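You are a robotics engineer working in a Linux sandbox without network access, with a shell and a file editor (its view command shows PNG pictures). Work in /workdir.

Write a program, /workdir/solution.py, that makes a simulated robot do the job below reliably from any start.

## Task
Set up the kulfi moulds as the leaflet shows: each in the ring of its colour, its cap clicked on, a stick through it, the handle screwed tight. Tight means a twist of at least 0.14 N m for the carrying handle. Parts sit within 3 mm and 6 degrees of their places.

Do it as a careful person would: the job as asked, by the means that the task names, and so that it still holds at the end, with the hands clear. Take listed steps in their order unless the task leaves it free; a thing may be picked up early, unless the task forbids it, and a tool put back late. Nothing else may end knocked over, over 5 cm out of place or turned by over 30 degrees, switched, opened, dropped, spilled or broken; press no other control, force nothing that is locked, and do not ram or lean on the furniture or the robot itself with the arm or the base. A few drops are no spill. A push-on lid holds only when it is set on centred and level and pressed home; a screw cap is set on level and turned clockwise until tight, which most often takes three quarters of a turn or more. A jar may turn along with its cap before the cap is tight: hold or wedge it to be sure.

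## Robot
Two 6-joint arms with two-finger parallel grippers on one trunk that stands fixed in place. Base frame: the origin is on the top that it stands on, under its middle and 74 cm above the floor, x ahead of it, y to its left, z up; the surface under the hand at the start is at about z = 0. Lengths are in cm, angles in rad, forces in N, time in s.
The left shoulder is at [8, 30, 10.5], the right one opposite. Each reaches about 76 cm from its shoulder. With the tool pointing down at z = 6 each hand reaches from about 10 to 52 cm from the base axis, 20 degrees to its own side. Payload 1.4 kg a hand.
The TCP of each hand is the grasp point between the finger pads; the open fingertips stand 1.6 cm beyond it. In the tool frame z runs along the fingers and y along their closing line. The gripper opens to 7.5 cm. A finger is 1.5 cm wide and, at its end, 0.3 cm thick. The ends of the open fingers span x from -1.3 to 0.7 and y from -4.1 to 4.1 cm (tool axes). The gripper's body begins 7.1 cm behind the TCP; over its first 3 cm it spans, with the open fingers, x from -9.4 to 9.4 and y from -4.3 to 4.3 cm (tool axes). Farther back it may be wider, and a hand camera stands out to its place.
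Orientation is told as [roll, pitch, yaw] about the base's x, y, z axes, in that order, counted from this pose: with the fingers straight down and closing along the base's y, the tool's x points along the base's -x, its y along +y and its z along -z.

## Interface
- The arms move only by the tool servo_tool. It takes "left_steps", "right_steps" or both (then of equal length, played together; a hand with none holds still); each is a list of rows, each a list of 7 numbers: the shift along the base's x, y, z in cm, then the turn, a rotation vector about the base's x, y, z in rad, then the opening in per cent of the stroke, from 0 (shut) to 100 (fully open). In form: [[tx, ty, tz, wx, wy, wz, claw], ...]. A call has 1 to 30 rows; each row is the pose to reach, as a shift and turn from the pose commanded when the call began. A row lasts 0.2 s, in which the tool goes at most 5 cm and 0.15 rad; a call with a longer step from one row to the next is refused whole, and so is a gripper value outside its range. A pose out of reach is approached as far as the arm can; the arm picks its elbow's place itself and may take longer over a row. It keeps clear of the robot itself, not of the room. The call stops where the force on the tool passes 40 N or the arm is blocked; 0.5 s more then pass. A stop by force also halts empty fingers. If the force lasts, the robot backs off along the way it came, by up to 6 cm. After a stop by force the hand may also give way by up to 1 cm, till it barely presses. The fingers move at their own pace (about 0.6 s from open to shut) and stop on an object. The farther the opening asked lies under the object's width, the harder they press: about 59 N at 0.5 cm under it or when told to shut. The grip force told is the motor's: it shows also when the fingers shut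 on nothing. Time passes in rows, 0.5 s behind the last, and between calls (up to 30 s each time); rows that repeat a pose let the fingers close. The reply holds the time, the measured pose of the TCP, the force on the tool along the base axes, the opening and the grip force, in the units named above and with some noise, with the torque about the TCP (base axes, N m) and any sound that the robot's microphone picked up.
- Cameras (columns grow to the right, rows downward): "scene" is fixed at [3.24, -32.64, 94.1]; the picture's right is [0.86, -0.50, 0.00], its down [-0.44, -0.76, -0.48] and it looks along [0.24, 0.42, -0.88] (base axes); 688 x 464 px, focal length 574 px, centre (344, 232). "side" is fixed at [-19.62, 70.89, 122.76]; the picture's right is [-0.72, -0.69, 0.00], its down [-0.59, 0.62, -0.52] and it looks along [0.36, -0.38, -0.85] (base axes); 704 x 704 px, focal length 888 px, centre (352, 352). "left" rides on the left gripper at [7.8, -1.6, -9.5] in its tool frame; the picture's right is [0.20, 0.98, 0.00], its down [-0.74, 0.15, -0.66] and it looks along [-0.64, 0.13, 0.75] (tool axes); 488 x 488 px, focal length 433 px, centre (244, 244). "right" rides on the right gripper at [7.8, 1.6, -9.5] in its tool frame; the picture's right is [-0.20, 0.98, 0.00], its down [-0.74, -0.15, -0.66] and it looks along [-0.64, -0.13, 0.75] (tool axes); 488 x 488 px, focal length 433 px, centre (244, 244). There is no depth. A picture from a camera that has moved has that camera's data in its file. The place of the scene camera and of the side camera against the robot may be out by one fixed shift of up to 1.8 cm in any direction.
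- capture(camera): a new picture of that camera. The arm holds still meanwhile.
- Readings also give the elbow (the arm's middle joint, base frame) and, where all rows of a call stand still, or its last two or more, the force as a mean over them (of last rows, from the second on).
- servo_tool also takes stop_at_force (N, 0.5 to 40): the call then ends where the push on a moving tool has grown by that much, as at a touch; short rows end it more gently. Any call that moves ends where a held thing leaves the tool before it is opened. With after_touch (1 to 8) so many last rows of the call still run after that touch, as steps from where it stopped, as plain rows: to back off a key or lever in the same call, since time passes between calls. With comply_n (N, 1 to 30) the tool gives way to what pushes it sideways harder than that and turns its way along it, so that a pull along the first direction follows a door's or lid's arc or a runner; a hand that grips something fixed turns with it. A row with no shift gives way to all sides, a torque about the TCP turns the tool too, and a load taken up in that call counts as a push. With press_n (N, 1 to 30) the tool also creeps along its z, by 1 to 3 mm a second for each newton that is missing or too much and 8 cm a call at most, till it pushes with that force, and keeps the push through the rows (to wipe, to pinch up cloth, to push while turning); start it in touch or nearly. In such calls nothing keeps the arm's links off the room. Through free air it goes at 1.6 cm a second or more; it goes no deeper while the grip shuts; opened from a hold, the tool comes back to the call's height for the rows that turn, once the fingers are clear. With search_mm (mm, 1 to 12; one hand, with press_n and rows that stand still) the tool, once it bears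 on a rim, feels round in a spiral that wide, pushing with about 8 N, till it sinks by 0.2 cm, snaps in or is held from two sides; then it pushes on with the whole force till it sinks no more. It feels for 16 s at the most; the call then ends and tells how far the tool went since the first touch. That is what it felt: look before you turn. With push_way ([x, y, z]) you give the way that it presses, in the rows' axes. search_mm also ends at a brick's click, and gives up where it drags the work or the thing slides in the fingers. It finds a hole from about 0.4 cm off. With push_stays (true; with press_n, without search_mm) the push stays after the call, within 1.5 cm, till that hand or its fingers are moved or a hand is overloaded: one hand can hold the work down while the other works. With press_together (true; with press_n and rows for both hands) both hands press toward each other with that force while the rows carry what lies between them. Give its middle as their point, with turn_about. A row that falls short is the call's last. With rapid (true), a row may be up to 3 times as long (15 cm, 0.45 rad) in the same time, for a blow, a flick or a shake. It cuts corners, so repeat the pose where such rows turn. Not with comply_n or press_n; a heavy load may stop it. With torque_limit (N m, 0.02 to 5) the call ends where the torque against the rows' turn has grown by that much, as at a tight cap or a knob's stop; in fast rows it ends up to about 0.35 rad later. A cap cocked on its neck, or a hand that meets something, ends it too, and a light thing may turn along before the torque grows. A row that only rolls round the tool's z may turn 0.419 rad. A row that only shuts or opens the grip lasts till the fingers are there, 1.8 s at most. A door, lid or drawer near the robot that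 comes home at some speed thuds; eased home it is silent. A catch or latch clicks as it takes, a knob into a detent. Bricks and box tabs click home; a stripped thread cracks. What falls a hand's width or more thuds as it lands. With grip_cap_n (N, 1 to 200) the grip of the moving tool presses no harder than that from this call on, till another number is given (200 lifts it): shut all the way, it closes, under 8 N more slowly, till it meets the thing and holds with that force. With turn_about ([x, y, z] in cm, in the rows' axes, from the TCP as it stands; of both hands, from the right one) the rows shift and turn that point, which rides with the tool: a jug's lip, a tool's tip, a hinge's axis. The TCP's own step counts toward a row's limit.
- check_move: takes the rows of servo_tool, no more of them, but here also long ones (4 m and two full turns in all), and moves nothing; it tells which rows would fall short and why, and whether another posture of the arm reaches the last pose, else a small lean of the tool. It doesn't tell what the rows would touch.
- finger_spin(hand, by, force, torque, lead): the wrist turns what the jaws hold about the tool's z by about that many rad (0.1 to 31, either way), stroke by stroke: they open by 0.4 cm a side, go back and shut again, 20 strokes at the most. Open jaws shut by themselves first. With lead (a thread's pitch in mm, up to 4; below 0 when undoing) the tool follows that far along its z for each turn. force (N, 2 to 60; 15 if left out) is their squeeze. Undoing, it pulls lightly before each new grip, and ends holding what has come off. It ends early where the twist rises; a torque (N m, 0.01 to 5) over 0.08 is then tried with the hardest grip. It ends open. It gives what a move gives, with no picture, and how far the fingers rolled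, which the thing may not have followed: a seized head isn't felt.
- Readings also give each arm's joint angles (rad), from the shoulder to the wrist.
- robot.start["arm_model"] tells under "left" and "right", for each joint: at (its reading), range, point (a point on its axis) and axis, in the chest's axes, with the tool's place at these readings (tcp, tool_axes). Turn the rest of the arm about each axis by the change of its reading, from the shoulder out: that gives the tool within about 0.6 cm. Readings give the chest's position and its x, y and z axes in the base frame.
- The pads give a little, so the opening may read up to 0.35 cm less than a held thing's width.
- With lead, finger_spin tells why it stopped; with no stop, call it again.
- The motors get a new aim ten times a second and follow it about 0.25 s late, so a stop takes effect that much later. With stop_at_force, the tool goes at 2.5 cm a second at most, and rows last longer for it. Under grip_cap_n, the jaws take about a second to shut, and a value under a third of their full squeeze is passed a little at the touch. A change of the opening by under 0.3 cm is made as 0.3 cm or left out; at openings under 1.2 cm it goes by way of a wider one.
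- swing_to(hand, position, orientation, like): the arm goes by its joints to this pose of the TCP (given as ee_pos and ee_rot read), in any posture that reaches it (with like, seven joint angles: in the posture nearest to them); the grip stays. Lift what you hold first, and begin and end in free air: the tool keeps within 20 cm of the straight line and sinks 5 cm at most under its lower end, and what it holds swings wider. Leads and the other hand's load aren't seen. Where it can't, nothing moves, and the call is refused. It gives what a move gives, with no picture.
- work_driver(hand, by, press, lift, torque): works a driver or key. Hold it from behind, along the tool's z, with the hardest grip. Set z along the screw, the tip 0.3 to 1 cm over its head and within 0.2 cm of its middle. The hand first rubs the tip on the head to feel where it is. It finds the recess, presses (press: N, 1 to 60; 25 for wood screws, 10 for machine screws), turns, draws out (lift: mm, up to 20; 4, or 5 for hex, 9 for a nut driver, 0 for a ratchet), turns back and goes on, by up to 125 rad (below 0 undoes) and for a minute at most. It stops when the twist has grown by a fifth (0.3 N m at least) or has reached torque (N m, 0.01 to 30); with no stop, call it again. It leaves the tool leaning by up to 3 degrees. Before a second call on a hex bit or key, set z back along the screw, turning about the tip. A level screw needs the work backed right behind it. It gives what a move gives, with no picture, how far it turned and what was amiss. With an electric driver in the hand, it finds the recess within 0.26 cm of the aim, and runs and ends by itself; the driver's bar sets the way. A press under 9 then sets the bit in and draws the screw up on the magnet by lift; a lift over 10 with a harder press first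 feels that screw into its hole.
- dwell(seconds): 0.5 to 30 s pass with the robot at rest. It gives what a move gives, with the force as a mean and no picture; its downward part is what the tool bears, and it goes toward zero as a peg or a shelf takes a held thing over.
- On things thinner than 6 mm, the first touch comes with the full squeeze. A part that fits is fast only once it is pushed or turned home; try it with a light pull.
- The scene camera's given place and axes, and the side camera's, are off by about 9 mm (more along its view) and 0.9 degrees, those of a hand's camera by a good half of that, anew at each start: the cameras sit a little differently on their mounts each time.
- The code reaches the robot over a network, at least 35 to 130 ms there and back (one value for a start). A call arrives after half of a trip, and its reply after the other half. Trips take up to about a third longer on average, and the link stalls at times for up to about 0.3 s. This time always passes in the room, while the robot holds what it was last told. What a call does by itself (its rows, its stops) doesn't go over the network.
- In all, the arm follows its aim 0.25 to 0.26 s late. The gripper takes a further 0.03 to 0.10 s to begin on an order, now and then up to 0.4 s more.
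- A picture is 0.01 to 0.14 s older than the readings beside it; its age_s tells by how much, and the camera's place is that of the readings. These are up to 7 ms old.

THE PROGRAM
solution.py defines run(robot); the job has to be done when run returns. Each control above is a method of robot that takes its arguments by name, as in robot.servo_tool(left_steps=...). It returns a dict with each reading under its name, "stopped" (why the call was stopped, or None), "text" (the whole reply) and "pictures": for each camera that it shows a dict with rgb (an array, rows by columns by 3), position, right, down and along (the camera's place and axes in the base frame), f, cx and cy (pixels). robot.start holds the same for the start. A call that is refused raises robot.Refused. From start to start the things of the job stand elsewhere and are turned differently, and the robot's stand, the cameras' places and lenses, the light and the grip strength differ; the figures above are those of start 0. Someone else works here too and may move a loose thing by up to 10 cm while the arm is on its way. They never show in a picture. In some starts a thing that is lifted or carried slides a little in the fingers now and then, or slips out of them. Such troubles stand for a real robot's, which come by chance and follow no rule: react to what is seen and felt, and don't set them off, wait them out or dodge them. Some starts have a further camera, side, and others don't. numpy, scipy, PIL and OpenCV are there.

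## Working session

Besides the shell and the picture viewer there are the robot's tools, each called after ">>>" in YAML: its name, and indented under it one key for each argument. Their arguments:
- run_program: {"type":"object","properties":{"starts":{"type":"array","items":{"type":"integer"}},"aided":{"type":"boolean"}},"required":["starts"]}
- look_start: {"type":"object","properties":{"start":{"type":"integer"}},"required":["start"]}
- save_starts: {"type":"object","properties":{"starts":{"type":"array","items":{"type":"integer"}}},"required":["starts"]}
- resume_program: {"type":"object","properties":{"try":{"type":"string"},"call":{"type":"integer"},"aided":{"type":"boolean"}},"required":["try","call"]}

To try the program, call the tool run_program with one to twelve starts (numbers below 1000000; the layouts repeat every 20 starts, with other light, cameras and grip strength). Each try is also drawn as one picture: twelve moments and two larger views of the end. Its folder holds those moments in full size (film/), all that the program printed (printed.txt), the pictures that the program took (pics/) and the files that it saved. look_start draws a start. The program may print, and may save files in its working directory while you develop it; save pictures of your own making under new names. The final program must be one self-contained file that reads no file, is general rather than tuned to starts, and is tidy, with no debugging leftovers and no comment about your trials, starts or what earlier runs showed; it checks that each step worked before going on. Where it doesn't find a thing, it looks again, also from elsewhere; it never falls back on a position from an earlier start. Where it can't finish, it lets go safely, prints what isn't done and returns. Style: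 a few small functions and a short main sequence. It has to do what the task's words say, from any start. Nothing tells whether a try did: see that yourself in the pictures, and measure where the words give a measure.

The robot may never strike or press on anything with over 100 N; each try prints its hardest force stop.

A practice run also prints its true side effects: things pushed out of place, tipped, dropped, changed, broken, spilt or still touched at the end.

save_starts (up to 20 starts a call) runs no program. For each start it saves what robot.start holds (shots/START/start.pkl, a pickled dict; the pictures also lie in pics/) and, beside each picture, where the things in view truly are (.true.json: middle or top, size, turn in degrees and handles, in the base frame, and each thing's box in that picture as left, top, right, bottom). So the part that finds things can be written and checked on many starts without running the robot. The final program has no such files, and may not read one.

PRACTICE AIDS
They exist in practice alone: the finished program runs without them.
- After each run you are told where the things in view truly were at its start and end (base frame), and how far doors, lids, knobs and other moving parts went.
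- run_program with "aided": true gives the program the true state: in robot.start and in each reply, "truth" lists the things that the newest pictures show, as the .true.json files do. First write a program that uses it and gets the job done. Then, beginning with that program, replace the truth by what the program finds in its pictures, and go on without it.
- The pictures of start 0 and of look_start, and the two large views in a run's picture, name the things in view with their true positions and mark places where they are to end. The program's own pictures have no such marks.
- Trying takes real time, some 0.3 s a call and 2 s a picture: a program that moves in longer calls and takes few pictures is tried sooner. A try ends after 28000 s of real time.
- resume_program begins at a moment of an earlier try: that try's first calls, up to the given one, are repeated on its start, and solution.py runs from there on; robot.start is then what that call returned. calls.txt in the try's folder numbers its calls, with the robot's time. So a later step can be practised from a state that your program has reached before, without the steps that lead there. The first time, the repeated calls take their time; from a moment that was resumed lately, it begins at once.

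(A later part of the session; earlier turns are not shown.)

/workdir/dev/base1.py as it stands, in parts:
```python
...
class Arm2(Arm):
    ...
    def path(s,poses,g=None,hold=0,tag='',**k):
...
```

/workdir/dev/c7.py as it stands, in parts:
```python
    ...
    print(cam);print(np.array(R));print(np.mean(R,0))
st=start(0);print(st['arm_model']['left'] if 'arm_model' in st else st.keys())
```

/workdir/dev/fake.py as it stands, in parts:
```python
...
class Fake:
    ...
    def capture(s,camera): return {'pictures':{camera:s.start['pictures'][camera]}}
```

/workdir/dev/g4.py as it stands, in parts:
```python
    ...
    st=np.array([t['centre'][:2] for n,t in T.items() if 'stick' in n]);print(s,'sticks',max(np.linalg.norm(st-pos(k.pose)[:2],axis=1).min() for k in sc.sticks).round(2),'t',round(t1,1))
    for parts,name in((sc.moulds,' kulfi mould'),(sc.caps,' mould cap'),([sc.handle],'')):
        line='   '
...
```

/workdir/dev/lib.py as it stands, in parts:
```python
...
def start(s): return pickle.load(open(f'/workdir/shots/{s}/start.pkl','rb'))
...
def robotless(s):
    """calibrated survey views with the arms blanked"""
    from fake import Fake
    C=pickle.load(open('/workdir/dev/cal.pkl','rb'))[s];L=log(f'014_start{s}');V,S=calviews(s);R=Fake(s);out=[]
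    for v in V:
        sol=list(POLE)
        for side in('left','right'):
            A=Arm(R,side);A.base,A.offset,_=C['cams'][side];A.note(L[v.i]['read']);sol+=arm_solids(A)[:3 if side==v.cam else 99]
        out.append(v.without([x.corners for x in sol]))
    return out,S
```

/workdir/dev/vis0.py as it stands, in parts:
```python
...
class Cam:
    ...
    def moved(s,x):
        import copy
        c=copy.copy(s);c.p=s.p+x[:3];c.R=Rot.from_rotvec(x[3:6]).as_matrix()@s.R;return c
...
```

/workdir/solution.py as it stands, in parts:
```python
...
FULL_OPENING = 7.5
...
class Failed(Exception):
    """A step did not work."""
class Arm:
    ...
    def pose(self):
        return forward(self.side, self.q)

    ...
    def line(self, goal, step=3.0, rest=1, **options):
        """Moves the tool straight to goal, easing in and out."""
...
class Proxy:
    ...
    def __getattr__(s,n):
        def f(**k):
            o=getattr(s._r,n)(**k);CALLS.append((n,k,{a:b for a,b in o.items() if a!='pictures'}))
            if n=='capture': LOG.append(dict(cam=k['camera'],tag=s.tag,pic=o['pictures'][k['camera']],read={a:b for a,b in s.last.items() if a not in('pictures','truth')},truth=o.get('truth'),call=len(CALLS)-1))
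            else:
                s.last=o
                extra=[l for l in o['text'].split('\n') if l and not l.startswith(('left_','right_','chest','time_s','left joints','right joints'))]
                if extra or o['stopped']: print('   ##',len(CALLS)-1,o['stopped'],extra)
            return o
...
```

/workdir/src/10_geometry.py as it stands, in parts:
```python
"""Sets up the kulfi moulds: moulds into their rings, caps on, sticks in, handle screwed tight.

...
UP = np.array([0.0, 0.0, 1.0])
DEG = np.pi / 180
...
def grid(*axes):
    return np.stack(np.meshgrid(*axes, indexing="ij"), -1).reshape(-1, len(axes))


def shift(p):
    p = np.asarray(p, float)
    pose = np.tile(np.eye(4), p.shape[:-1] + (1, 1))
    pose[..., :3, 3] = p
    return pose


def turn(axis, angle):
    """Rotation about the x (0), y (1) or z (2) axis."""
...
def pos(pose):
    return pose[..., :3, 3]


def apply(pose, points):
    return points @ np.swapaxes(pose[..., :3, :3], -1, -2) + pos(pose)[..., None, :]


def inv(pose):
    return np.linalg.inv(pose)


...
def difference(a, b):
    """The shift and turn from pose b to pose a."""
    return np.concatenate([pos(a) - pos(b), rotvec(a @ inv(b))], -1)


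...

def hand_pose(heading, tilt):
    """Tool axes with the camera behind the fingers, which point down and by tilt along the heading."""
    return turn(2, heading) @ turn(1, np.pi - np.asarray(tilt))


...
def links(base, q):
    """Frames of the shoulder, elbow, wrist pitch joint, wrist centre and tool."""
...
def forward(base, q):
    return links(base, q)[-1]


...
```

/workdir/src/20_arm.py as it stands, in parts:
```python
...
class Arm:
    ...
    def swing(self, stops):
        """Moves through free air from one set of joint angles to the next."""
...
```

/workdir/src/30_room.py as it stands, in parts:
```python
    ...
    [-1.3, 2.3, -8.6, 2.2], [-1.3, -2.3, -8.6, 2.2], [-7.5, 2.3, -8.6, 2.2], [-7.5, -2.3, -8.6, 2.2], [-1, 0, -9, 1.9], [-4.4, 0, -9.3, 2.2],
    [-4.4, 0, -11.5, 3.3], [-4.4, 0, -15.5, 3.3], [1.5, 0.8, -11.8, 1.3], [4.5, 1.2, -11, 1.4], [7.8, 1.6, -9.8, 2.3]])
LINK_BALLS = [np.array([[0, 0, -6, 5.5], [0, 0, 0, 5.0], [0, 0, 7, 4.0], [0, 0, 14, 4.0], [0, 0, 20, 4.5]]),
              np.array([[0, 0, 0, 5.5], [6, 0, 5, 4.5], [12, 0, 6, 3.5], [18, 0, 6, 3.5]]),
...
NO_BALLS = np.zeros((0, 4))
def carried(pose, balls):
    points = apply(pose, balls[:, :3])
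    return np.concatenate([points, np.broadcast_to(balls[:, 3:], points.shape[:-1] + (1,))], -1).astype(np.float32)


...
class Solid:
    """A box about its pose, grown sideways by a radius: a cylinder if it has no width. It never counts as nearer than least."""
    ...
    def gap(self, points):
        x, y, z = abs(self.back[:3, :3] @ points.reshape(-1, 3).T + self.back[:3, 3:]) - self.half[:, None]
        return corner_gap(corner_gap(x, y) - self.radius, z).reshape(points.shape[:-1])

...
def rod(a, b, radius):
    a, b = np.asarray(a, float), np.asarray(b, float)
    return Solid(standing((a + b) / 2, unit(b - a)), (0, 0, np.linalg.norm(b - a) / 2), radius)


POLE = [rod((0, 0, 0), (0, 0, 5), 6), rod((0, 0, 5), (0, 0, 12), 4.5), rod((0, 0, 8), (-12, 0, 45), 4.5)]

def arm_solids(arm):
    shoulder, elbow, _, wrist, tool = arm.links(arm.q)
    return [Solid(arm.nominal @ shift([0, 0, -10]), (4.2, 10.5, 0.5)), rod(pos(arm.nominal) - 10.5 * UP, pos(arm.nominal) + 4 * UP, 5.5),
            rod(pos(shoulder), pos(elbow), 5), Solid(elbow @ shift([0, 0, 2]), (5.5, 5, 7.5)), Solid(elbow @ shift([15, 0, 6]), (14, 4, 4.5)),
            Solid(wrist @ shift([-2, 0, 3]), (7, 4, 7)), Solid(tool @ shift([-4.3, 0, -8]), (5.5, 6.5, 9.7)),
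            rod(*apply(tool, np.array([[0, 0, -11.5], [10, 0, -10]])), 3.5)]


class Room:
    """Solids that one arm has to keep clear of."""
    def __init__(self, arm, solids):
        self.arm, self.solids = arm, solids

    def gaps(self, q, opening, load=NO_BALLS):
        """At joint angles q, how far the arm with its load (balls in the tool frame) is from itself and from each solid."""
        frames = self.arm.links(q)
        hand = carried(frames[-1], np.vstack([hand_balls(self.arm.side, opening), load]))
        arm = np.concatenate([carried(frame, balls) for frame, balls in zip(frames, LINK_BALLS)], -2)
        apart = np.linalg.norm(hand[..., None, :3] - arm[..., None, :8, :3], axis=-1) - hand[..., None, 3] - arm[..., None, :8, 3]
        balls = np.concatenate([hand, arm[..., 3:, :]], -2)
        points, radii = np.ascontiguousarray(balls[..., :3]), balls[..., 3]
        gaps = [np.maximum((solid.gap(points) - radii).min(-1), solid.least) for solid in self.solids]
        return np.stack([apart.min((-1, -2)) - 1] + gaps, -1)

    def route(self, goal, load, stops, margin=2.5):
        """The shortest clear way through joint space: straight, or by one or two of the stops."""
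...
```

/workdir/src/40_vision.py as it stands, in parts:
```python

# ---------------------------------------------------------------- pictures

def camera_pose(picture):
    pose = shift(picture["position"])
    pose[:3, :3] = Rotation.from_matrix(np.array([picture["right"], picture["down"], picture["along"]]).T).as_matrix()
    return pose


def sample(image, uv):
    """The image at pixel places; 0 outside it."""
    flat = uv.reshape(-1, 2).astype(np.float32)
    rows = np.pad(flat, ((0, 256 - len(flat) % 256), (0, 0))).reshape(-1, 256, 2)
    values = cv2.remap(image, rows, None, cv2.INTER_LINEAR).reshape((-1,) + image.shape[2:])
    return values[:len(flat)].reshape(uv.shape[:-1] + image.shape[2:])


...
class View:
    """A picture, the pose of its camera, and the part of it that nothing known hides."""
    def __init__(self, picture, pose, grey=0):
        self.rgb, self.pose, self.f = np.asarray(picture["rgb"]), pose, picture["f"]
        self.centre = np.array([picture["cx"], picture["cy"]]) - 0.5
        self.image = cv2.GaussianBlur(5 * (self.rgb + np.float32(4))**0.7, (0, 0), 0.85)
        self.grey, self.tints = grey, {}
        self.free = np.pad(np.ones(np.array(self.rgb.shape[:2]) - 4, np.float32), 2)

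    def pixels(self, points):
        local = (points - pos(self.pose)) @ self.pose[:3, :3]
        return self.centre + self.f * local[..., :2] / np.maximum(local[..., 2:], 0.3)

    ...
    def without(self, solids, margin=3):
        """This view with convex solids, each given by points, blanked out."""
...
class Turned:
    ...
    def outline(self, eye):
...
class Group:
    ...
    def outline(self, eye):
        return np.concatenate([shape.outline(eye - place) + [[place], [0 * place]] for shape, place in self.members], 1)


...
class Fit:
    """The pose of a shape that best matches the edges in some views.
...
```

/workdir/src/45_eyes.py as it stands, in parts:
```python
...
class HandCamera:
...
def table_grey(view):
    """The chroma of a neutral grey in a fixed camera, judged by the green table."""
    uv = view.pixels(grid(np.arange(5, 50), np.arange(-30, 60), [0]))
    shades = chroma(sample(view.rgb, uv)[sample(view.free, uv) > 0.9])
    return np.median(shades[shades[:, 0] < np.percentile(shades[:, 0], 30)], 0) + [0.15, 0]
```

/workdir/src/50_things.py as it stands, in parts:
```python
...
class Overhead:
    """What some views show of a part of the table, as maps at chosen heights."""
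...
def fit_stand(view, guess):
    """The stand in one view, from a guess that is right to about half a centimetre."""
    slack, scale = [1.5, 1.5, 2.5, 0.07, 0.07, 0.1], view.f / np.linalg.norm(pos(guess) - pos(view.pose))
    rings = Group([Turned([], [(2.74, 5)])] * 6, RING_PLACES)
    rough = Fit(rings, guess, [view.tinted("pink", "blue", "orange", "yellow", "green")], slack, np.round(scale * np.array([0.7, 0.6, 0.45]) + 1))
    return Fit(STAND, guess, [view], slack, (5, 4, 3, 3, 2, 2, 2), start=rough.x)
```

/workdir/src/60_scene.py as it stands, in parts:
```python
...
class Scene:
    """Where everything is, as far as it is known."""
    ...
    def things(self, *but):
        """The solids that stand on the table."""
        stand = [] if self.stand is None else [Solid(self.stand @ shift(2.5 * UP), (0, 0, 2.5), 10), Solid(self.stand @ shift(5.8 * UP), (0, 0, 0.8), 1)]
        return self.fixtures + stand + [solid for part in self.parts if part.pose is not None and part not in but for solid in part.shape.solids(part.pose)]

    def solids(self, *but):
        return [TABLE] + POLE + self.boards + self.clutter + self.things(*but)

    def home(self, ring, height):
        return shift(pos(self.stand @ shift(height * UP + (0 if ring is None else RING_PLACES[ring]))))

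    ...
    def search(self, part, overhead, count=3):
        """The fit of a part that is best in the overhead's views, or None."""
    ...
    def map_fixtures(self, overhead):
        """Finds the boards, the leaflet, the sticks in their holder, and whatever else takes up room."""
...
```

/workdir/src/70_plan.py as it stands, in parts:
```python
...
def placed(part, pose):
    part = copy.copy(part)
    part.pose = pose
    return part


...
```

View /workdir/v/m.png

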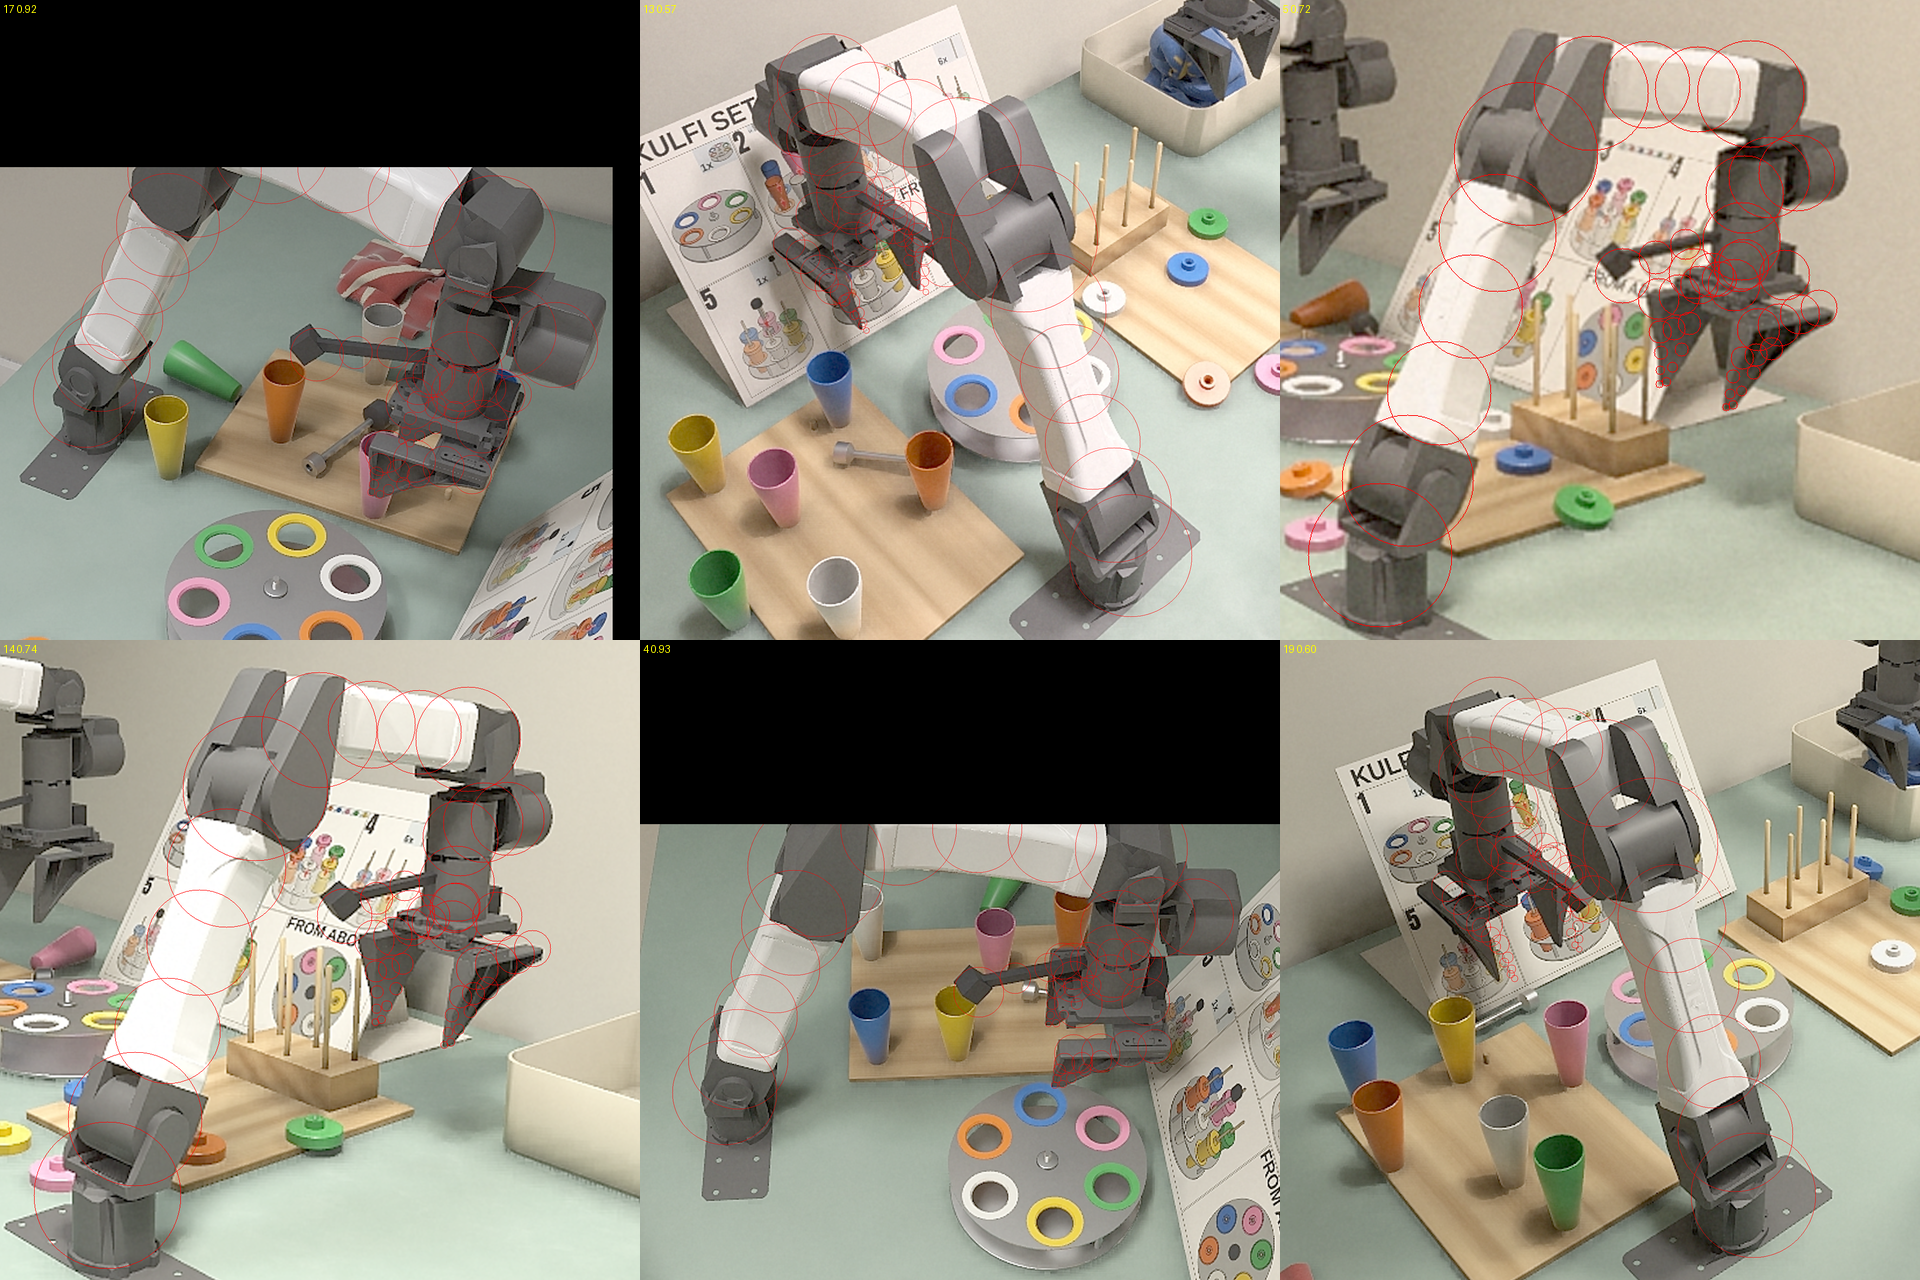

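```bash
cd /workdir && python3 - <<'E'
p='/workdir/src/30_room.py';s=open(p).read()
s=s.replace("[1.5, 0.8, -11.8, 1.3], [4.5, 1.2, -11, 1.4], [7.8, 1.6, -9.8, 2.3]])","[1.5, 0.8, -12, 1.3], [5, 1.3, -11.3, 1.3], [8.4, 1.7, -10.3, 2.1]])")
s=s.replace("np.array([[0, 0, -6, 5.5], [0, 0, 0, 5.0], [0, 0, 7, 4.0], [0, 0, 14, 4.0], [0, 0, 20, 4.5]])","np.array([[0, 0, 0, 4.2], [0, 0, 5, 4.0], [0, 0, 10, 3.5], [0, 0, 15, 3.5], [0, 0, 20.5, 4.2]])")
s=s.replace('''        apart = np.linalg.norm(hand[..., None, :3] - arm[..., None, :8, :3], axis=-1) - hand[..., None, 3] - arm[..., None, :8, 3]
''','''        apart = np.linalg.norm(hand[..., None, :3] - arm[..., None, :8, :3], axis=-1) - hand[..., None, 3] - arm[..., None, :8, 3]
        own = np.minimum(apart.min(-1) - 0.5, self.foot.gap(hand[..., :3]) - hand[..., 3]).min(-1)
''').replace("np.stack([apart.min((-1, -2)) - 1] + gaps, -1)","np.stack([own] + gaps, -1)")
s=s.replace("        self.arm, self.solids = arm, solids","        self.arm, self.solids, self.foot = arm, solids, arm_solids(arm)[1]")
s=s.replace('''    return [Solid(arm.nominal @ shift([0, 0, -10]), (4.2, 10.5, 0.5)), rod(pos(arm.nominal) - 10.5 * UP, pos(arm.nominal) + 4 * UP, 5.5),
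            rod(pos(shoulder), pos(elbow), 5),''','''    return [Solid(arm.base @ shift([0, 0, -10.5]), (3.6, 10.3, 0.3)), rod(pos(arm.base) - 10.5 * UP, pos(arm.base) - UP, 4),
            rod(pos(shoulder @ shift(-4 * UP)), pos(elbow), 4.5),''')
open(p,'w').write(s)
E
cat > src/80_look.py <<'E'


# ---------------------------------------------------------------- looking round

# Until the table has been looked at, the arms keep above all that may stand on it and in front of where the leaflet may lean.
UNSEEN = [Solid(shift([30, 0, 0]), (200, 200, 15)), Solid(shift([38, 0, 0]) @ turn(1, LEAFLET_LEAN) @ shift([30, 0, 0]), (30, 200, 200))]
RANDOM = np.random.default_rng(0)


class Hand(Arm):
    """An arm with its camera, the postures that it looks from, and what it holds (held is that part's pose in the tool frame)."""

    def __init__(self, robot, side):
        super().__init__(robot, side)
        self.camera, self.part, self.held = HandCamera(self), None, None
        self.parking = np.array([1.3 if side == "left" else -1.3, -0.6, 1.5, 1.1, 0, 0])
        postures = RANDOM.uniform([-1.9, -1.1, 0.5, -0.3, -1.3, -1.9], [1.9, 1.2, 2.6, 1.45, 1.3, 1.9], (14000, 6))
        self.lookouts = postures[Room(self, UNSEEN + POLE).gaps(postures, FULL_OPENING).min(-1) > 3.5]

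    @property
    def load(self):
        return NO_BALLS if self.part is None else carried(self.held, self.part.balls)

    def sight(self, points):
        """How well each point is seen from each lookout, from 0 to 1, and where the camera is there."""
        cameras = self.forward(self.lookouts) @ self.camera.mount
        local = apply(inv(cameras), points)
        distance, (across, down) = np.linalg.norm(local, axis=-1), np.moveaxis(local[..., :2] / np.maximum(local[..., 2:], 1), -1, 0)
        open_view = (abs(across) < 0.5) & (down > -0.5) & ((down < -0.14) | ((abs(across) < 0.23) & (down < 0.45)))
        steep = (pos(cameras)[:, 2:] - points[:, 2]) / distance
        return open_view * ((steep - 0.4) / 0.4).clip(0, 1) * ((72 - distance) / 27).clip(0, 1), pos(cameras)


class Watcher:
    """The two hands and the fixed cameras, and the scene as they have seen it."""

    def __init__(self, robot):
        self.robot, self.scene = robot, Scene()
        self.hands = [Hand(robot, "left"), Hand(robot, "right")]
        self.corrections = {name: np.eye(4) for name in ("scene", "side") if name in robot.start["pictures"]}

    def other(self, hand):
        return self.hands[hand is self.hands[0]]

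    def room(self, hand, *but):
        """What a hand has to keep clear of once the other is parked."""
        known = UNSEEN + POLE if self.scene.spots is None else self.scene.solids(*but)
        return Room(hand, known + arm_solids(self.other(hand), self.other(hand).parking))

    def travel(self, hand, q):
        """Takes a hand through free air to joint angles q."""
        for arm, goal in ((self.other(hand), self.other(hand).parking), (hand, q)):
            if abs(arm.q - goal).max() > (0.15 if goal is arm.parking else 0.01):
                if not arm.swing(self.room(arm, arm.part).route(goal, arm.load, arm.lookouts)):
                    raise Failed(f"the {arm.side} arm was stopped on its way")

    def look(self, hand, picture=None):
        picture = picture or self.robot.capture(camera=hand.side)["pictures"][hand.side]
        view = hand.camera.view(picture, hand.width)
        robot = POLE + arm_solids(hand, view.q)[:3] + arm_solids(self.other(hand), self.other(hand).q)
        return view.without([solid.corners for solid in robot])

    def look_from(self, hand, q):
        self.travel(hand, q)
        return self.look(hand)

    def fixed_views(self):
        """Views from the fixed cameras, with the hands out of the way."""
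        self.travel(self.hands[0], self.hands[0].parking)
        robot, views = POLE + [solid for hand in self.hands for solid in arm_solids(hand, hand.q)], {}
        for name, correction in self.corrections.items():
            picture = self.robot.capture(camera=name)["pictures"][name]
            views[name] = View(picture, correction @ camera_pose(picture)).without([solid.corners for solid in robot])
            views[name].grey = table_grey(views[name])
        return views

    def scan(self, points, need, most):
        """Yields views of some points, up to so many a hand, each time from the lookout that shows most of what is still needed."""
        nearest = np.argmin([np.linalg.norm(points - pos(hand.base), axis=1) for hand in self.hands], 0)
        for hand in sorted(self.hands, key=lambda hand: abs(hand.q - hand.parking).max() < 0.15):
            sight, eyes = hand.sight(points)
            own, fresh = need * (nearest == self.hands.index(hand)), RANDOM.uniform(0.7, 1, len(eyes))
            enough = 0.015 * (need**2).sum()
            for _ in range(most):
                gains = (np.minimum(sight, own) * own).sum(1) * fresh
                if gains.max() <= enough:
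                    break
                best = (gains / (6 + abs(hand.lookouts - hand.q).sum(1))).argmax()
                view = self.look_from(hand, hand.lookouts[best])
                own = (own - sight[best] * sample(view.free, view.pixels(points)).clip(0.3)).clip(0)
                fresh *= (np.linalg.norm(eyes - eyes[best], axis=1) / 12).clip(0, 1)
                yield view

    def spot_stand(self, view, low=(0, -50), high=(60, 50)):
        """The stand's fit in a view, or None."""
        guess, score = Overhead([view], low, high).stand(self.scene.tops)
        fit = fit_stand(view, guess) if score > 1.3 else None
        return fit if fit and fit.support > 0.7 and fit.seen > 120 else None

    def locate_stand(self):
        """Finds the stand roughly, with a fixed camera or else with the hands'."""
        points = grid(np.arange(20, 48, 4.0), np.arange(-36, 37, 4.0), [5])
        for views in (self.fixed_views().values(), self.scan(points, np.full(len(points), 2.0), 8)):
            for fit in filter(None, map(self.spot_stand, views)):
                return self.scene.move_stand(fit.pose)
        raise Failed("the stand is nowhere to be seen")

    def sight_stand(self, hand):
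        """Looks at the stand in postures that differ as much as they can."""
        sight, variety, sightings = hand.sight(apply(self.scene.stand, 1.3 * RING_PLACES + 5 * UP))[0].mean(1), 2.5, []
        for _ in range(10):
            q = hand.lookouts[(sight**1.5 * variety * RANDOM.uniform(0.8, 1, len(sight))).argmax()]
            variety = np.minimum(variety, np.linalg.norm((hand.lookouts - q) * [1, 1, 1, 1.5, 1.5, 1], axis=1))
            view = self.look_from(hand, q)
            sightings.append((view, self.spot_stand(view, pos(self.scene.stand) - 22, pos(self.scene.stand) + 22)))
            if sum(fit is not None for _, fit in sightings) == 6:
                break
        return [(view, fit) for view, fit in sightings if fit]

    def calibrate(self, hand, anchored):
        """Calibrates a hand on the stand, which keeps its known place if anchored and not moved. Returns the views taken."""
        for _ in range(3):
            sightings = self.sight_stand(hand)
            if len(sightings) >= 4:
                stand, misfits = hand.camera.calibrate(sightings, level(sightings[-1][1].pose), 6)
                if anchored and np.linalg.norm(difference(stand, self.scene.stand) * [1, 1, 1, 0, 0, 30]) < 1.5:
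                    stand, misfits = hand.camera.calibrate(sightings, self.scene.stand, 0.05)
                if np.sort(misfits)[-2] < 10 and misfits[-1] < 25:
                    self.scene.move_stand(stand)
                    return [self.look(hand, view.picture) for view, _ in sightings]
            self.locate_stand()
        raise Failed(f"the {hand.side} hand's camera can't be calibrated")

    def get_ready(self):
        """Raises the hands, calibrates all cameras on the stand and maps the table."""
        for hand in self.hands:
            frame = shift(pos(hand.pose)) @ turn(2, hand.q[0])
            hand.line(frame @ shift([-1, 0, 11]) @ turn(1, -27 * DEG) @ inv(frame) @ hand.pose, 2.5)
        self.locate_stand()
        first, second = sorted(self.hands, key=lambda hand: np.linalg.norm(pos(hand.base) - pos(self.scene.stand)))
        views = self.calibrate(first, False) + self.calibrate(second, True)
        views += self.scan(*self.unseen(views), 8)
        for name, view in self.fixed_views().items():
            fit = self.spot_stand(view)
            if fit:
                self.corrections[name] = self.scene.stand @ inv(fit.pose)
                view.pose = self.corrections[name] @ view.pose
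                views.append(view)
        self.scene.map_fixtures(self.overhead(views))
        self.find(self.scene.moulds + self.scene.caps, views)

    def overhead(self, views):
        y = pos(self.scene.stand)[1]
        return Overhead(views, (-4, y - 58), (68, y + 58))

    def unseen(self, views):
        """Points of the table where parts may lie, and how many more good looks each needs."""
        overhead = self.overhead(views)
        points = overhead.places[::6, ::6] + 3 * UP
        looks = overhead.map("table", 3)[::6, ::6, 1] if views else 0 * points[..., 0]
        robot = POLE + [solid for hand in self.hands for solid in arm_solids(hand, hand.q)[:2]]
        open_ground = np.min([solid.gap(points - 2.8 * UP) for solid in robot + self.scene.things(*self.scene.parts)], 0) > 1
        wanted = open_ground & (abs(points[..., 0] - 28) < 27) & (abs(points[..., 1] - pos(self.scene.stand)[1] - 3) < 46)
        return points[wanted], (1.5 - looks[wanted]).clip(0)

    def find(self, parts, views):
        """Finds parts in some views, and takes more views for those that are missing or doubtful."""
        for least in (0.58, 0.52, 0.46, 0.42):
            overhead, doubts = self.overhead(views), []
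            for part in sorted(parts, key=lambda part: part.shade == "white"):
                fit = self.scene.search(part, overhead, 6 if part.shade == "white" else 3) if views else None
                part.pose = fit.pose if fit and fit.merit > least else None
                doubts += [apply(fit.pose, part.shape.core)[1]] if fit and 0.25 < fit.merit <= least else []
            parts = [part for part in parts if part.pose is None]
            if not parts:
                return
            points, need = self.unseen(views)
            if len(doubts) < len(parts):
                views = views + list(self.scan(points, need + 0.3, 5))
            if doubts:
                views = views + list(self.scan(np.array(doubts), np.full(len(doubts), 1.8), 4))
E
python3 - <<'E'
p='/workdir/src/30_room.py';s=open(p).read()
s=s.replace("def arm_solids(arm):\n    shoulder, elbow, _, wrist, tool = arm.links(arm.q)",'def arm_solids(arm, q):\n    """An arm at joint angles q, from its base plate out."""\n    shoulder, elbow, _, wrist, tool = arm.links(q)').replace("arm_solids(arm)[1]","arm_solids(arm, arm.q)[1]")
open(p,'w').write(s)
p='/workdir/src/10_geometry.py';s=open(p).read()
s=s.replace('''def hand_pose(''','''def level(pose):
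    """The pose on the table top that has the same place and heading."""
    return shift(pos(pose) * [1, 1, 0]) @ turn(2, np.arctan2(pose[1, 0], pose[0, 0]))


def hand_pose(''')
open(p,'w').write(s)
p='/workdir/src/40_vision.py';s=open(p).read()
s=s.replace('''self.rgb, self.pose, self.f = np.asarray(picture["rgb"]), pose, picture["f"]''','''self.picture, self.rgb, self.pose, self.f = picture, np.asarray(picture["rgb"]), pose, picture["f"]''')
open(p,'w').write(s)
p='/workdir/src/60_scene.py';s=open(p).read()
s=s.replace('''    def home(self''','''    def move_stand(self, pose):
        for part in self.parts:
            if part.done:
                part.pose = level(pose) @ inv(self.stand) @ part.pose
        self.stand = level(pose)

    def home(self''')
open(p,'w').write(s)
E
sed -i 's/arm_solids(A)/arm_solids(A,A.q)/' dev/lib.py
cat > dev/xq.py <<'E'


# ---------------------------------------------------------------- development harness
import pickle,time,os,traceback,io,sys,types
np.set_printoptions(precision=2,suppress=True,linewidth=200)
PICS=[];CALLS=[];MARKS=[];VIEWS={};TRUTH={};EVENTS=[]
def ev(*a):
    t=' '.join(str(x) for x in a);EVENTS.append(f"c{len(CALLS)+C0[0]} p{len(PICS)-1} t{NOW[0]:.0f} {t}")
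NOW=[0];C0=[0]
class Proxy:
    def __init__(s,r): s._r=r;s.start=r.start;s.Refused=r.Refused;s.last=r.start;s.truth(r.start)
    def truth(s,o):
        for t in o.get('truth') or []:
            if 'stick' not in t['name']: TRUTH[t['name']]=dict(t,at=len(PICS))
        if o.get('truth'): TRUTH['sticks']=[t for t in o['truth'] if 'stick' in t['name']]
    def __getattr__(s,n):
        if n.startswith('__'): raise AttributeError(n)
        def f(**k):
            o=getattr(s._r,n)(**k);CALLS.append((n,k,{a:b for a,b in o.items() if a!='pictures'}));NOW[0]=o.get('time_s',NOW[0])
            if n=='capture':
                p=o['pictures'][k['camera']];p['n']=len(PICS);s.truth(o)
                PICS.append(dict(cam=k['camera'],pic={a:b for a,b in p.items() if a!='rgb'},read={a:b for a,b in s.last.items() if a not in('pictures','truth','text','arm_model')},truth=o.get('truth'),call=len(CALLS)+C0[0]))
            else:
                s.last=o
                extra=[l for l in o['text'].split('\n') if l and not l.startswith(('left_','right_','chest','time_s','left joints','right joints'))]
                if extra or o['stopped']: ev('##',o['stopped'],extra)
            return o
        return f
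def keepview(v):
    n=v.picture.get('n')
    return None if n is None else dict(n=n,pose=v.pose.copy(),grey=v.grey,free=np.packbits(v.free>.5))
_fit=Fit.__init__
def _logfit(s,shape,guess,views,*a,**k):
    _fit(s,shape,guess,views,*a,**k)
    if len(views)==1 and views[0].image.shape[2]==3 and 'n' in views[0].picture:
        v=views[0];name=[n for n,x in globals().items() if x is shape]
        MARKS.append(dict(view=keepview(v),shape=name[0] if name else '?',guess=guess,pose=s.pose,support=s.support,seen=s.seen,uv=v.pixels(apply(s.pose,shape.outline(pos(inv(s.pose)@v.pose))[0])).astype(np.float32)))
Fit.__init__=_logfit
def dumpstate(job):
    sc=job.scene;so=lambda L:[(x.pose,x.half,x.radius,x.least) for x in L]
    return dict(stand=sc.stand,boards=so(sc.boards),fixtures=so(sc.fixtures),clutter=so(sc.clutter),spots=sc.spots,parts=[dict(vars(p)) for p in sc.parts],corr=dict(job.corrections),
        hands=[dict(base=h.base,offset=h.offset,q=h.q,aim=h.aim,opening=h.opening,width=h.width,held=h.held,part=None if h.part is None else sc.parts.index(h.part),mount=h.camera.mount,told=h.camera.told,grey=h.camera.grey,lookouts=h.lookouts if not STATES else None) for h in job.hands],time=NOW[0],call=len(CALLS)+C0[0],npic=len(PICS))
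STATES=[]
def checkpoint(job): STATES.append(dumpstate(job))
def save(): pickle.dump(dict(pics=PICS,calls=CALLS,marks=MARKS,states=STATES,views=VIEWS),open('log.pkl','wb'));open('events.txt','w').write('\n'.join(EVENTS)+'\n')
def truename(p): return p.shade+{'Mould':' kulfi mould','Cap':' mould cap'}.get(type(p).__name__,'?')
def err(p):
    t=TRUTH.get(truename(p))
    if p.pose is None: return 'NONE'
    return '' if not t else f"e{(p.middle-t['centre']).round(2)} {np.arccos(min(1,p.pose[2,2]))/DEG:.0f}/{t['tilt']:.0f}"
def run(robot):
    robot=Proxy(robot);t0=time.process_time()
    try: work(robot)
    except Exception: ev(traceback.format_exc());print(traceback.format_exc()[-900:])
    finally: ev('cpu',round(time.process_time()-t0));save()
E
cat > dev/w1.py <<'E'
_map=Scene.map_fixtures
def _m(s,o): VIEWS['survey']=[keepview(v) for v in o.views];_map(s,o)
Scene.map_fixtures=_m
_search=Scene.search
def _s(s,p,o,*a):
    f=_search(s,p,o,*a);ev('search',p,len(o.views),f and round(f.merit,2),f and err(placed(p,f.pose)));return f
Scene.search=_s
_cal=HandCamera.calibrate
def _c(s,*a):
    r=_cal(s,*a);ev('cal',s.arm.side,pos(r[0]),r[1].round(1),TRUTH.get('kulfi stand',{}).get('centre'));return r
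HandCamera.calibrate=_c
def work(robot):
    job=Watcher(robot);job.get_ready();checkpoint(job)
    for p in job.scene.moulds+job.scene.caps: ev(p,err(p))
    print(len(PICS),'pics',NOW[0],[str(p) for p in job.scene.parts if p.pose is None])
E
cat > mk.sh <<'E'
#!/bin/bash
cd /workdir; cat src/[1-8]*.py dev/xq.py "$@" > solution.py
E
chmod +x mk.sh; ./mk.sh dev/w1.py
mkdir -p /tmp/fk && cd /tmp/fk && cat > t.py <<'E'
import sys,runpy;sys.path.insert(0,'/workdir/dev')
from fake import Fake
g=runpy.run_path('/workdir/solution.py');g['run'](Fake(int(sys.argv[1])));print(open('events.txt').read()[-1500:])
E
time python3 t.py 4
```

```text
Traceback (most recent call last):
  File "/workdir/solution.py", line 1352, in run
    try: work(robot)
         ~~~~^^^^^^^
  File "/workdir/solution.py", line 1367, in work
    job=Watcher(robot);job.get_ready();checkpoint(job)
                       ~~~~~~~~~~~~~^^
  File "/workdir/solution.py", line 1259, in get_ready
    views = self.calibrate(first, False) + self.calibrate(second, True)
            ~~~~~~~~~~~~~~^^^^^^^^^^^^^^
  File "/workdir/solution.py", line 1250, in calibrate
    raise Failed(f"the {hand.side} hand's camera can't be calibrated")
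<run_path>.Failed: the left hand's camera can't be calibrated

c93 p37 t226 Traceback (most recent call last):
  File "/workdir/solution.py", line 1352, in run
    try: work(robot)
         ~~~~^^^^^^^
  File "/workdir/solution.py", line 1367, in work
    job=Watcher(robot);job.get_ready();checkpoint(job)
                       ~~~~~~~~~~~~~^^
  File "/workdir/solution.py", line 1259, in get_ready
    views = self.calibrate(first, False) + self.calibrate(second, True)
            ~~~~~~~~~~~~~~^^^^^^^^^^^^^^
  File "/workdir/solution.py", line 1250, in calibrate
    raise Failed(f"the {hand.side} hand's camera can't be calibrated")
<run_path>.Failed: the left hand's camera can't be calibrated

c93 p37 t226 cpu 5

real	0m4.128s
user	0m5.097s
sys	0m0.260s
```

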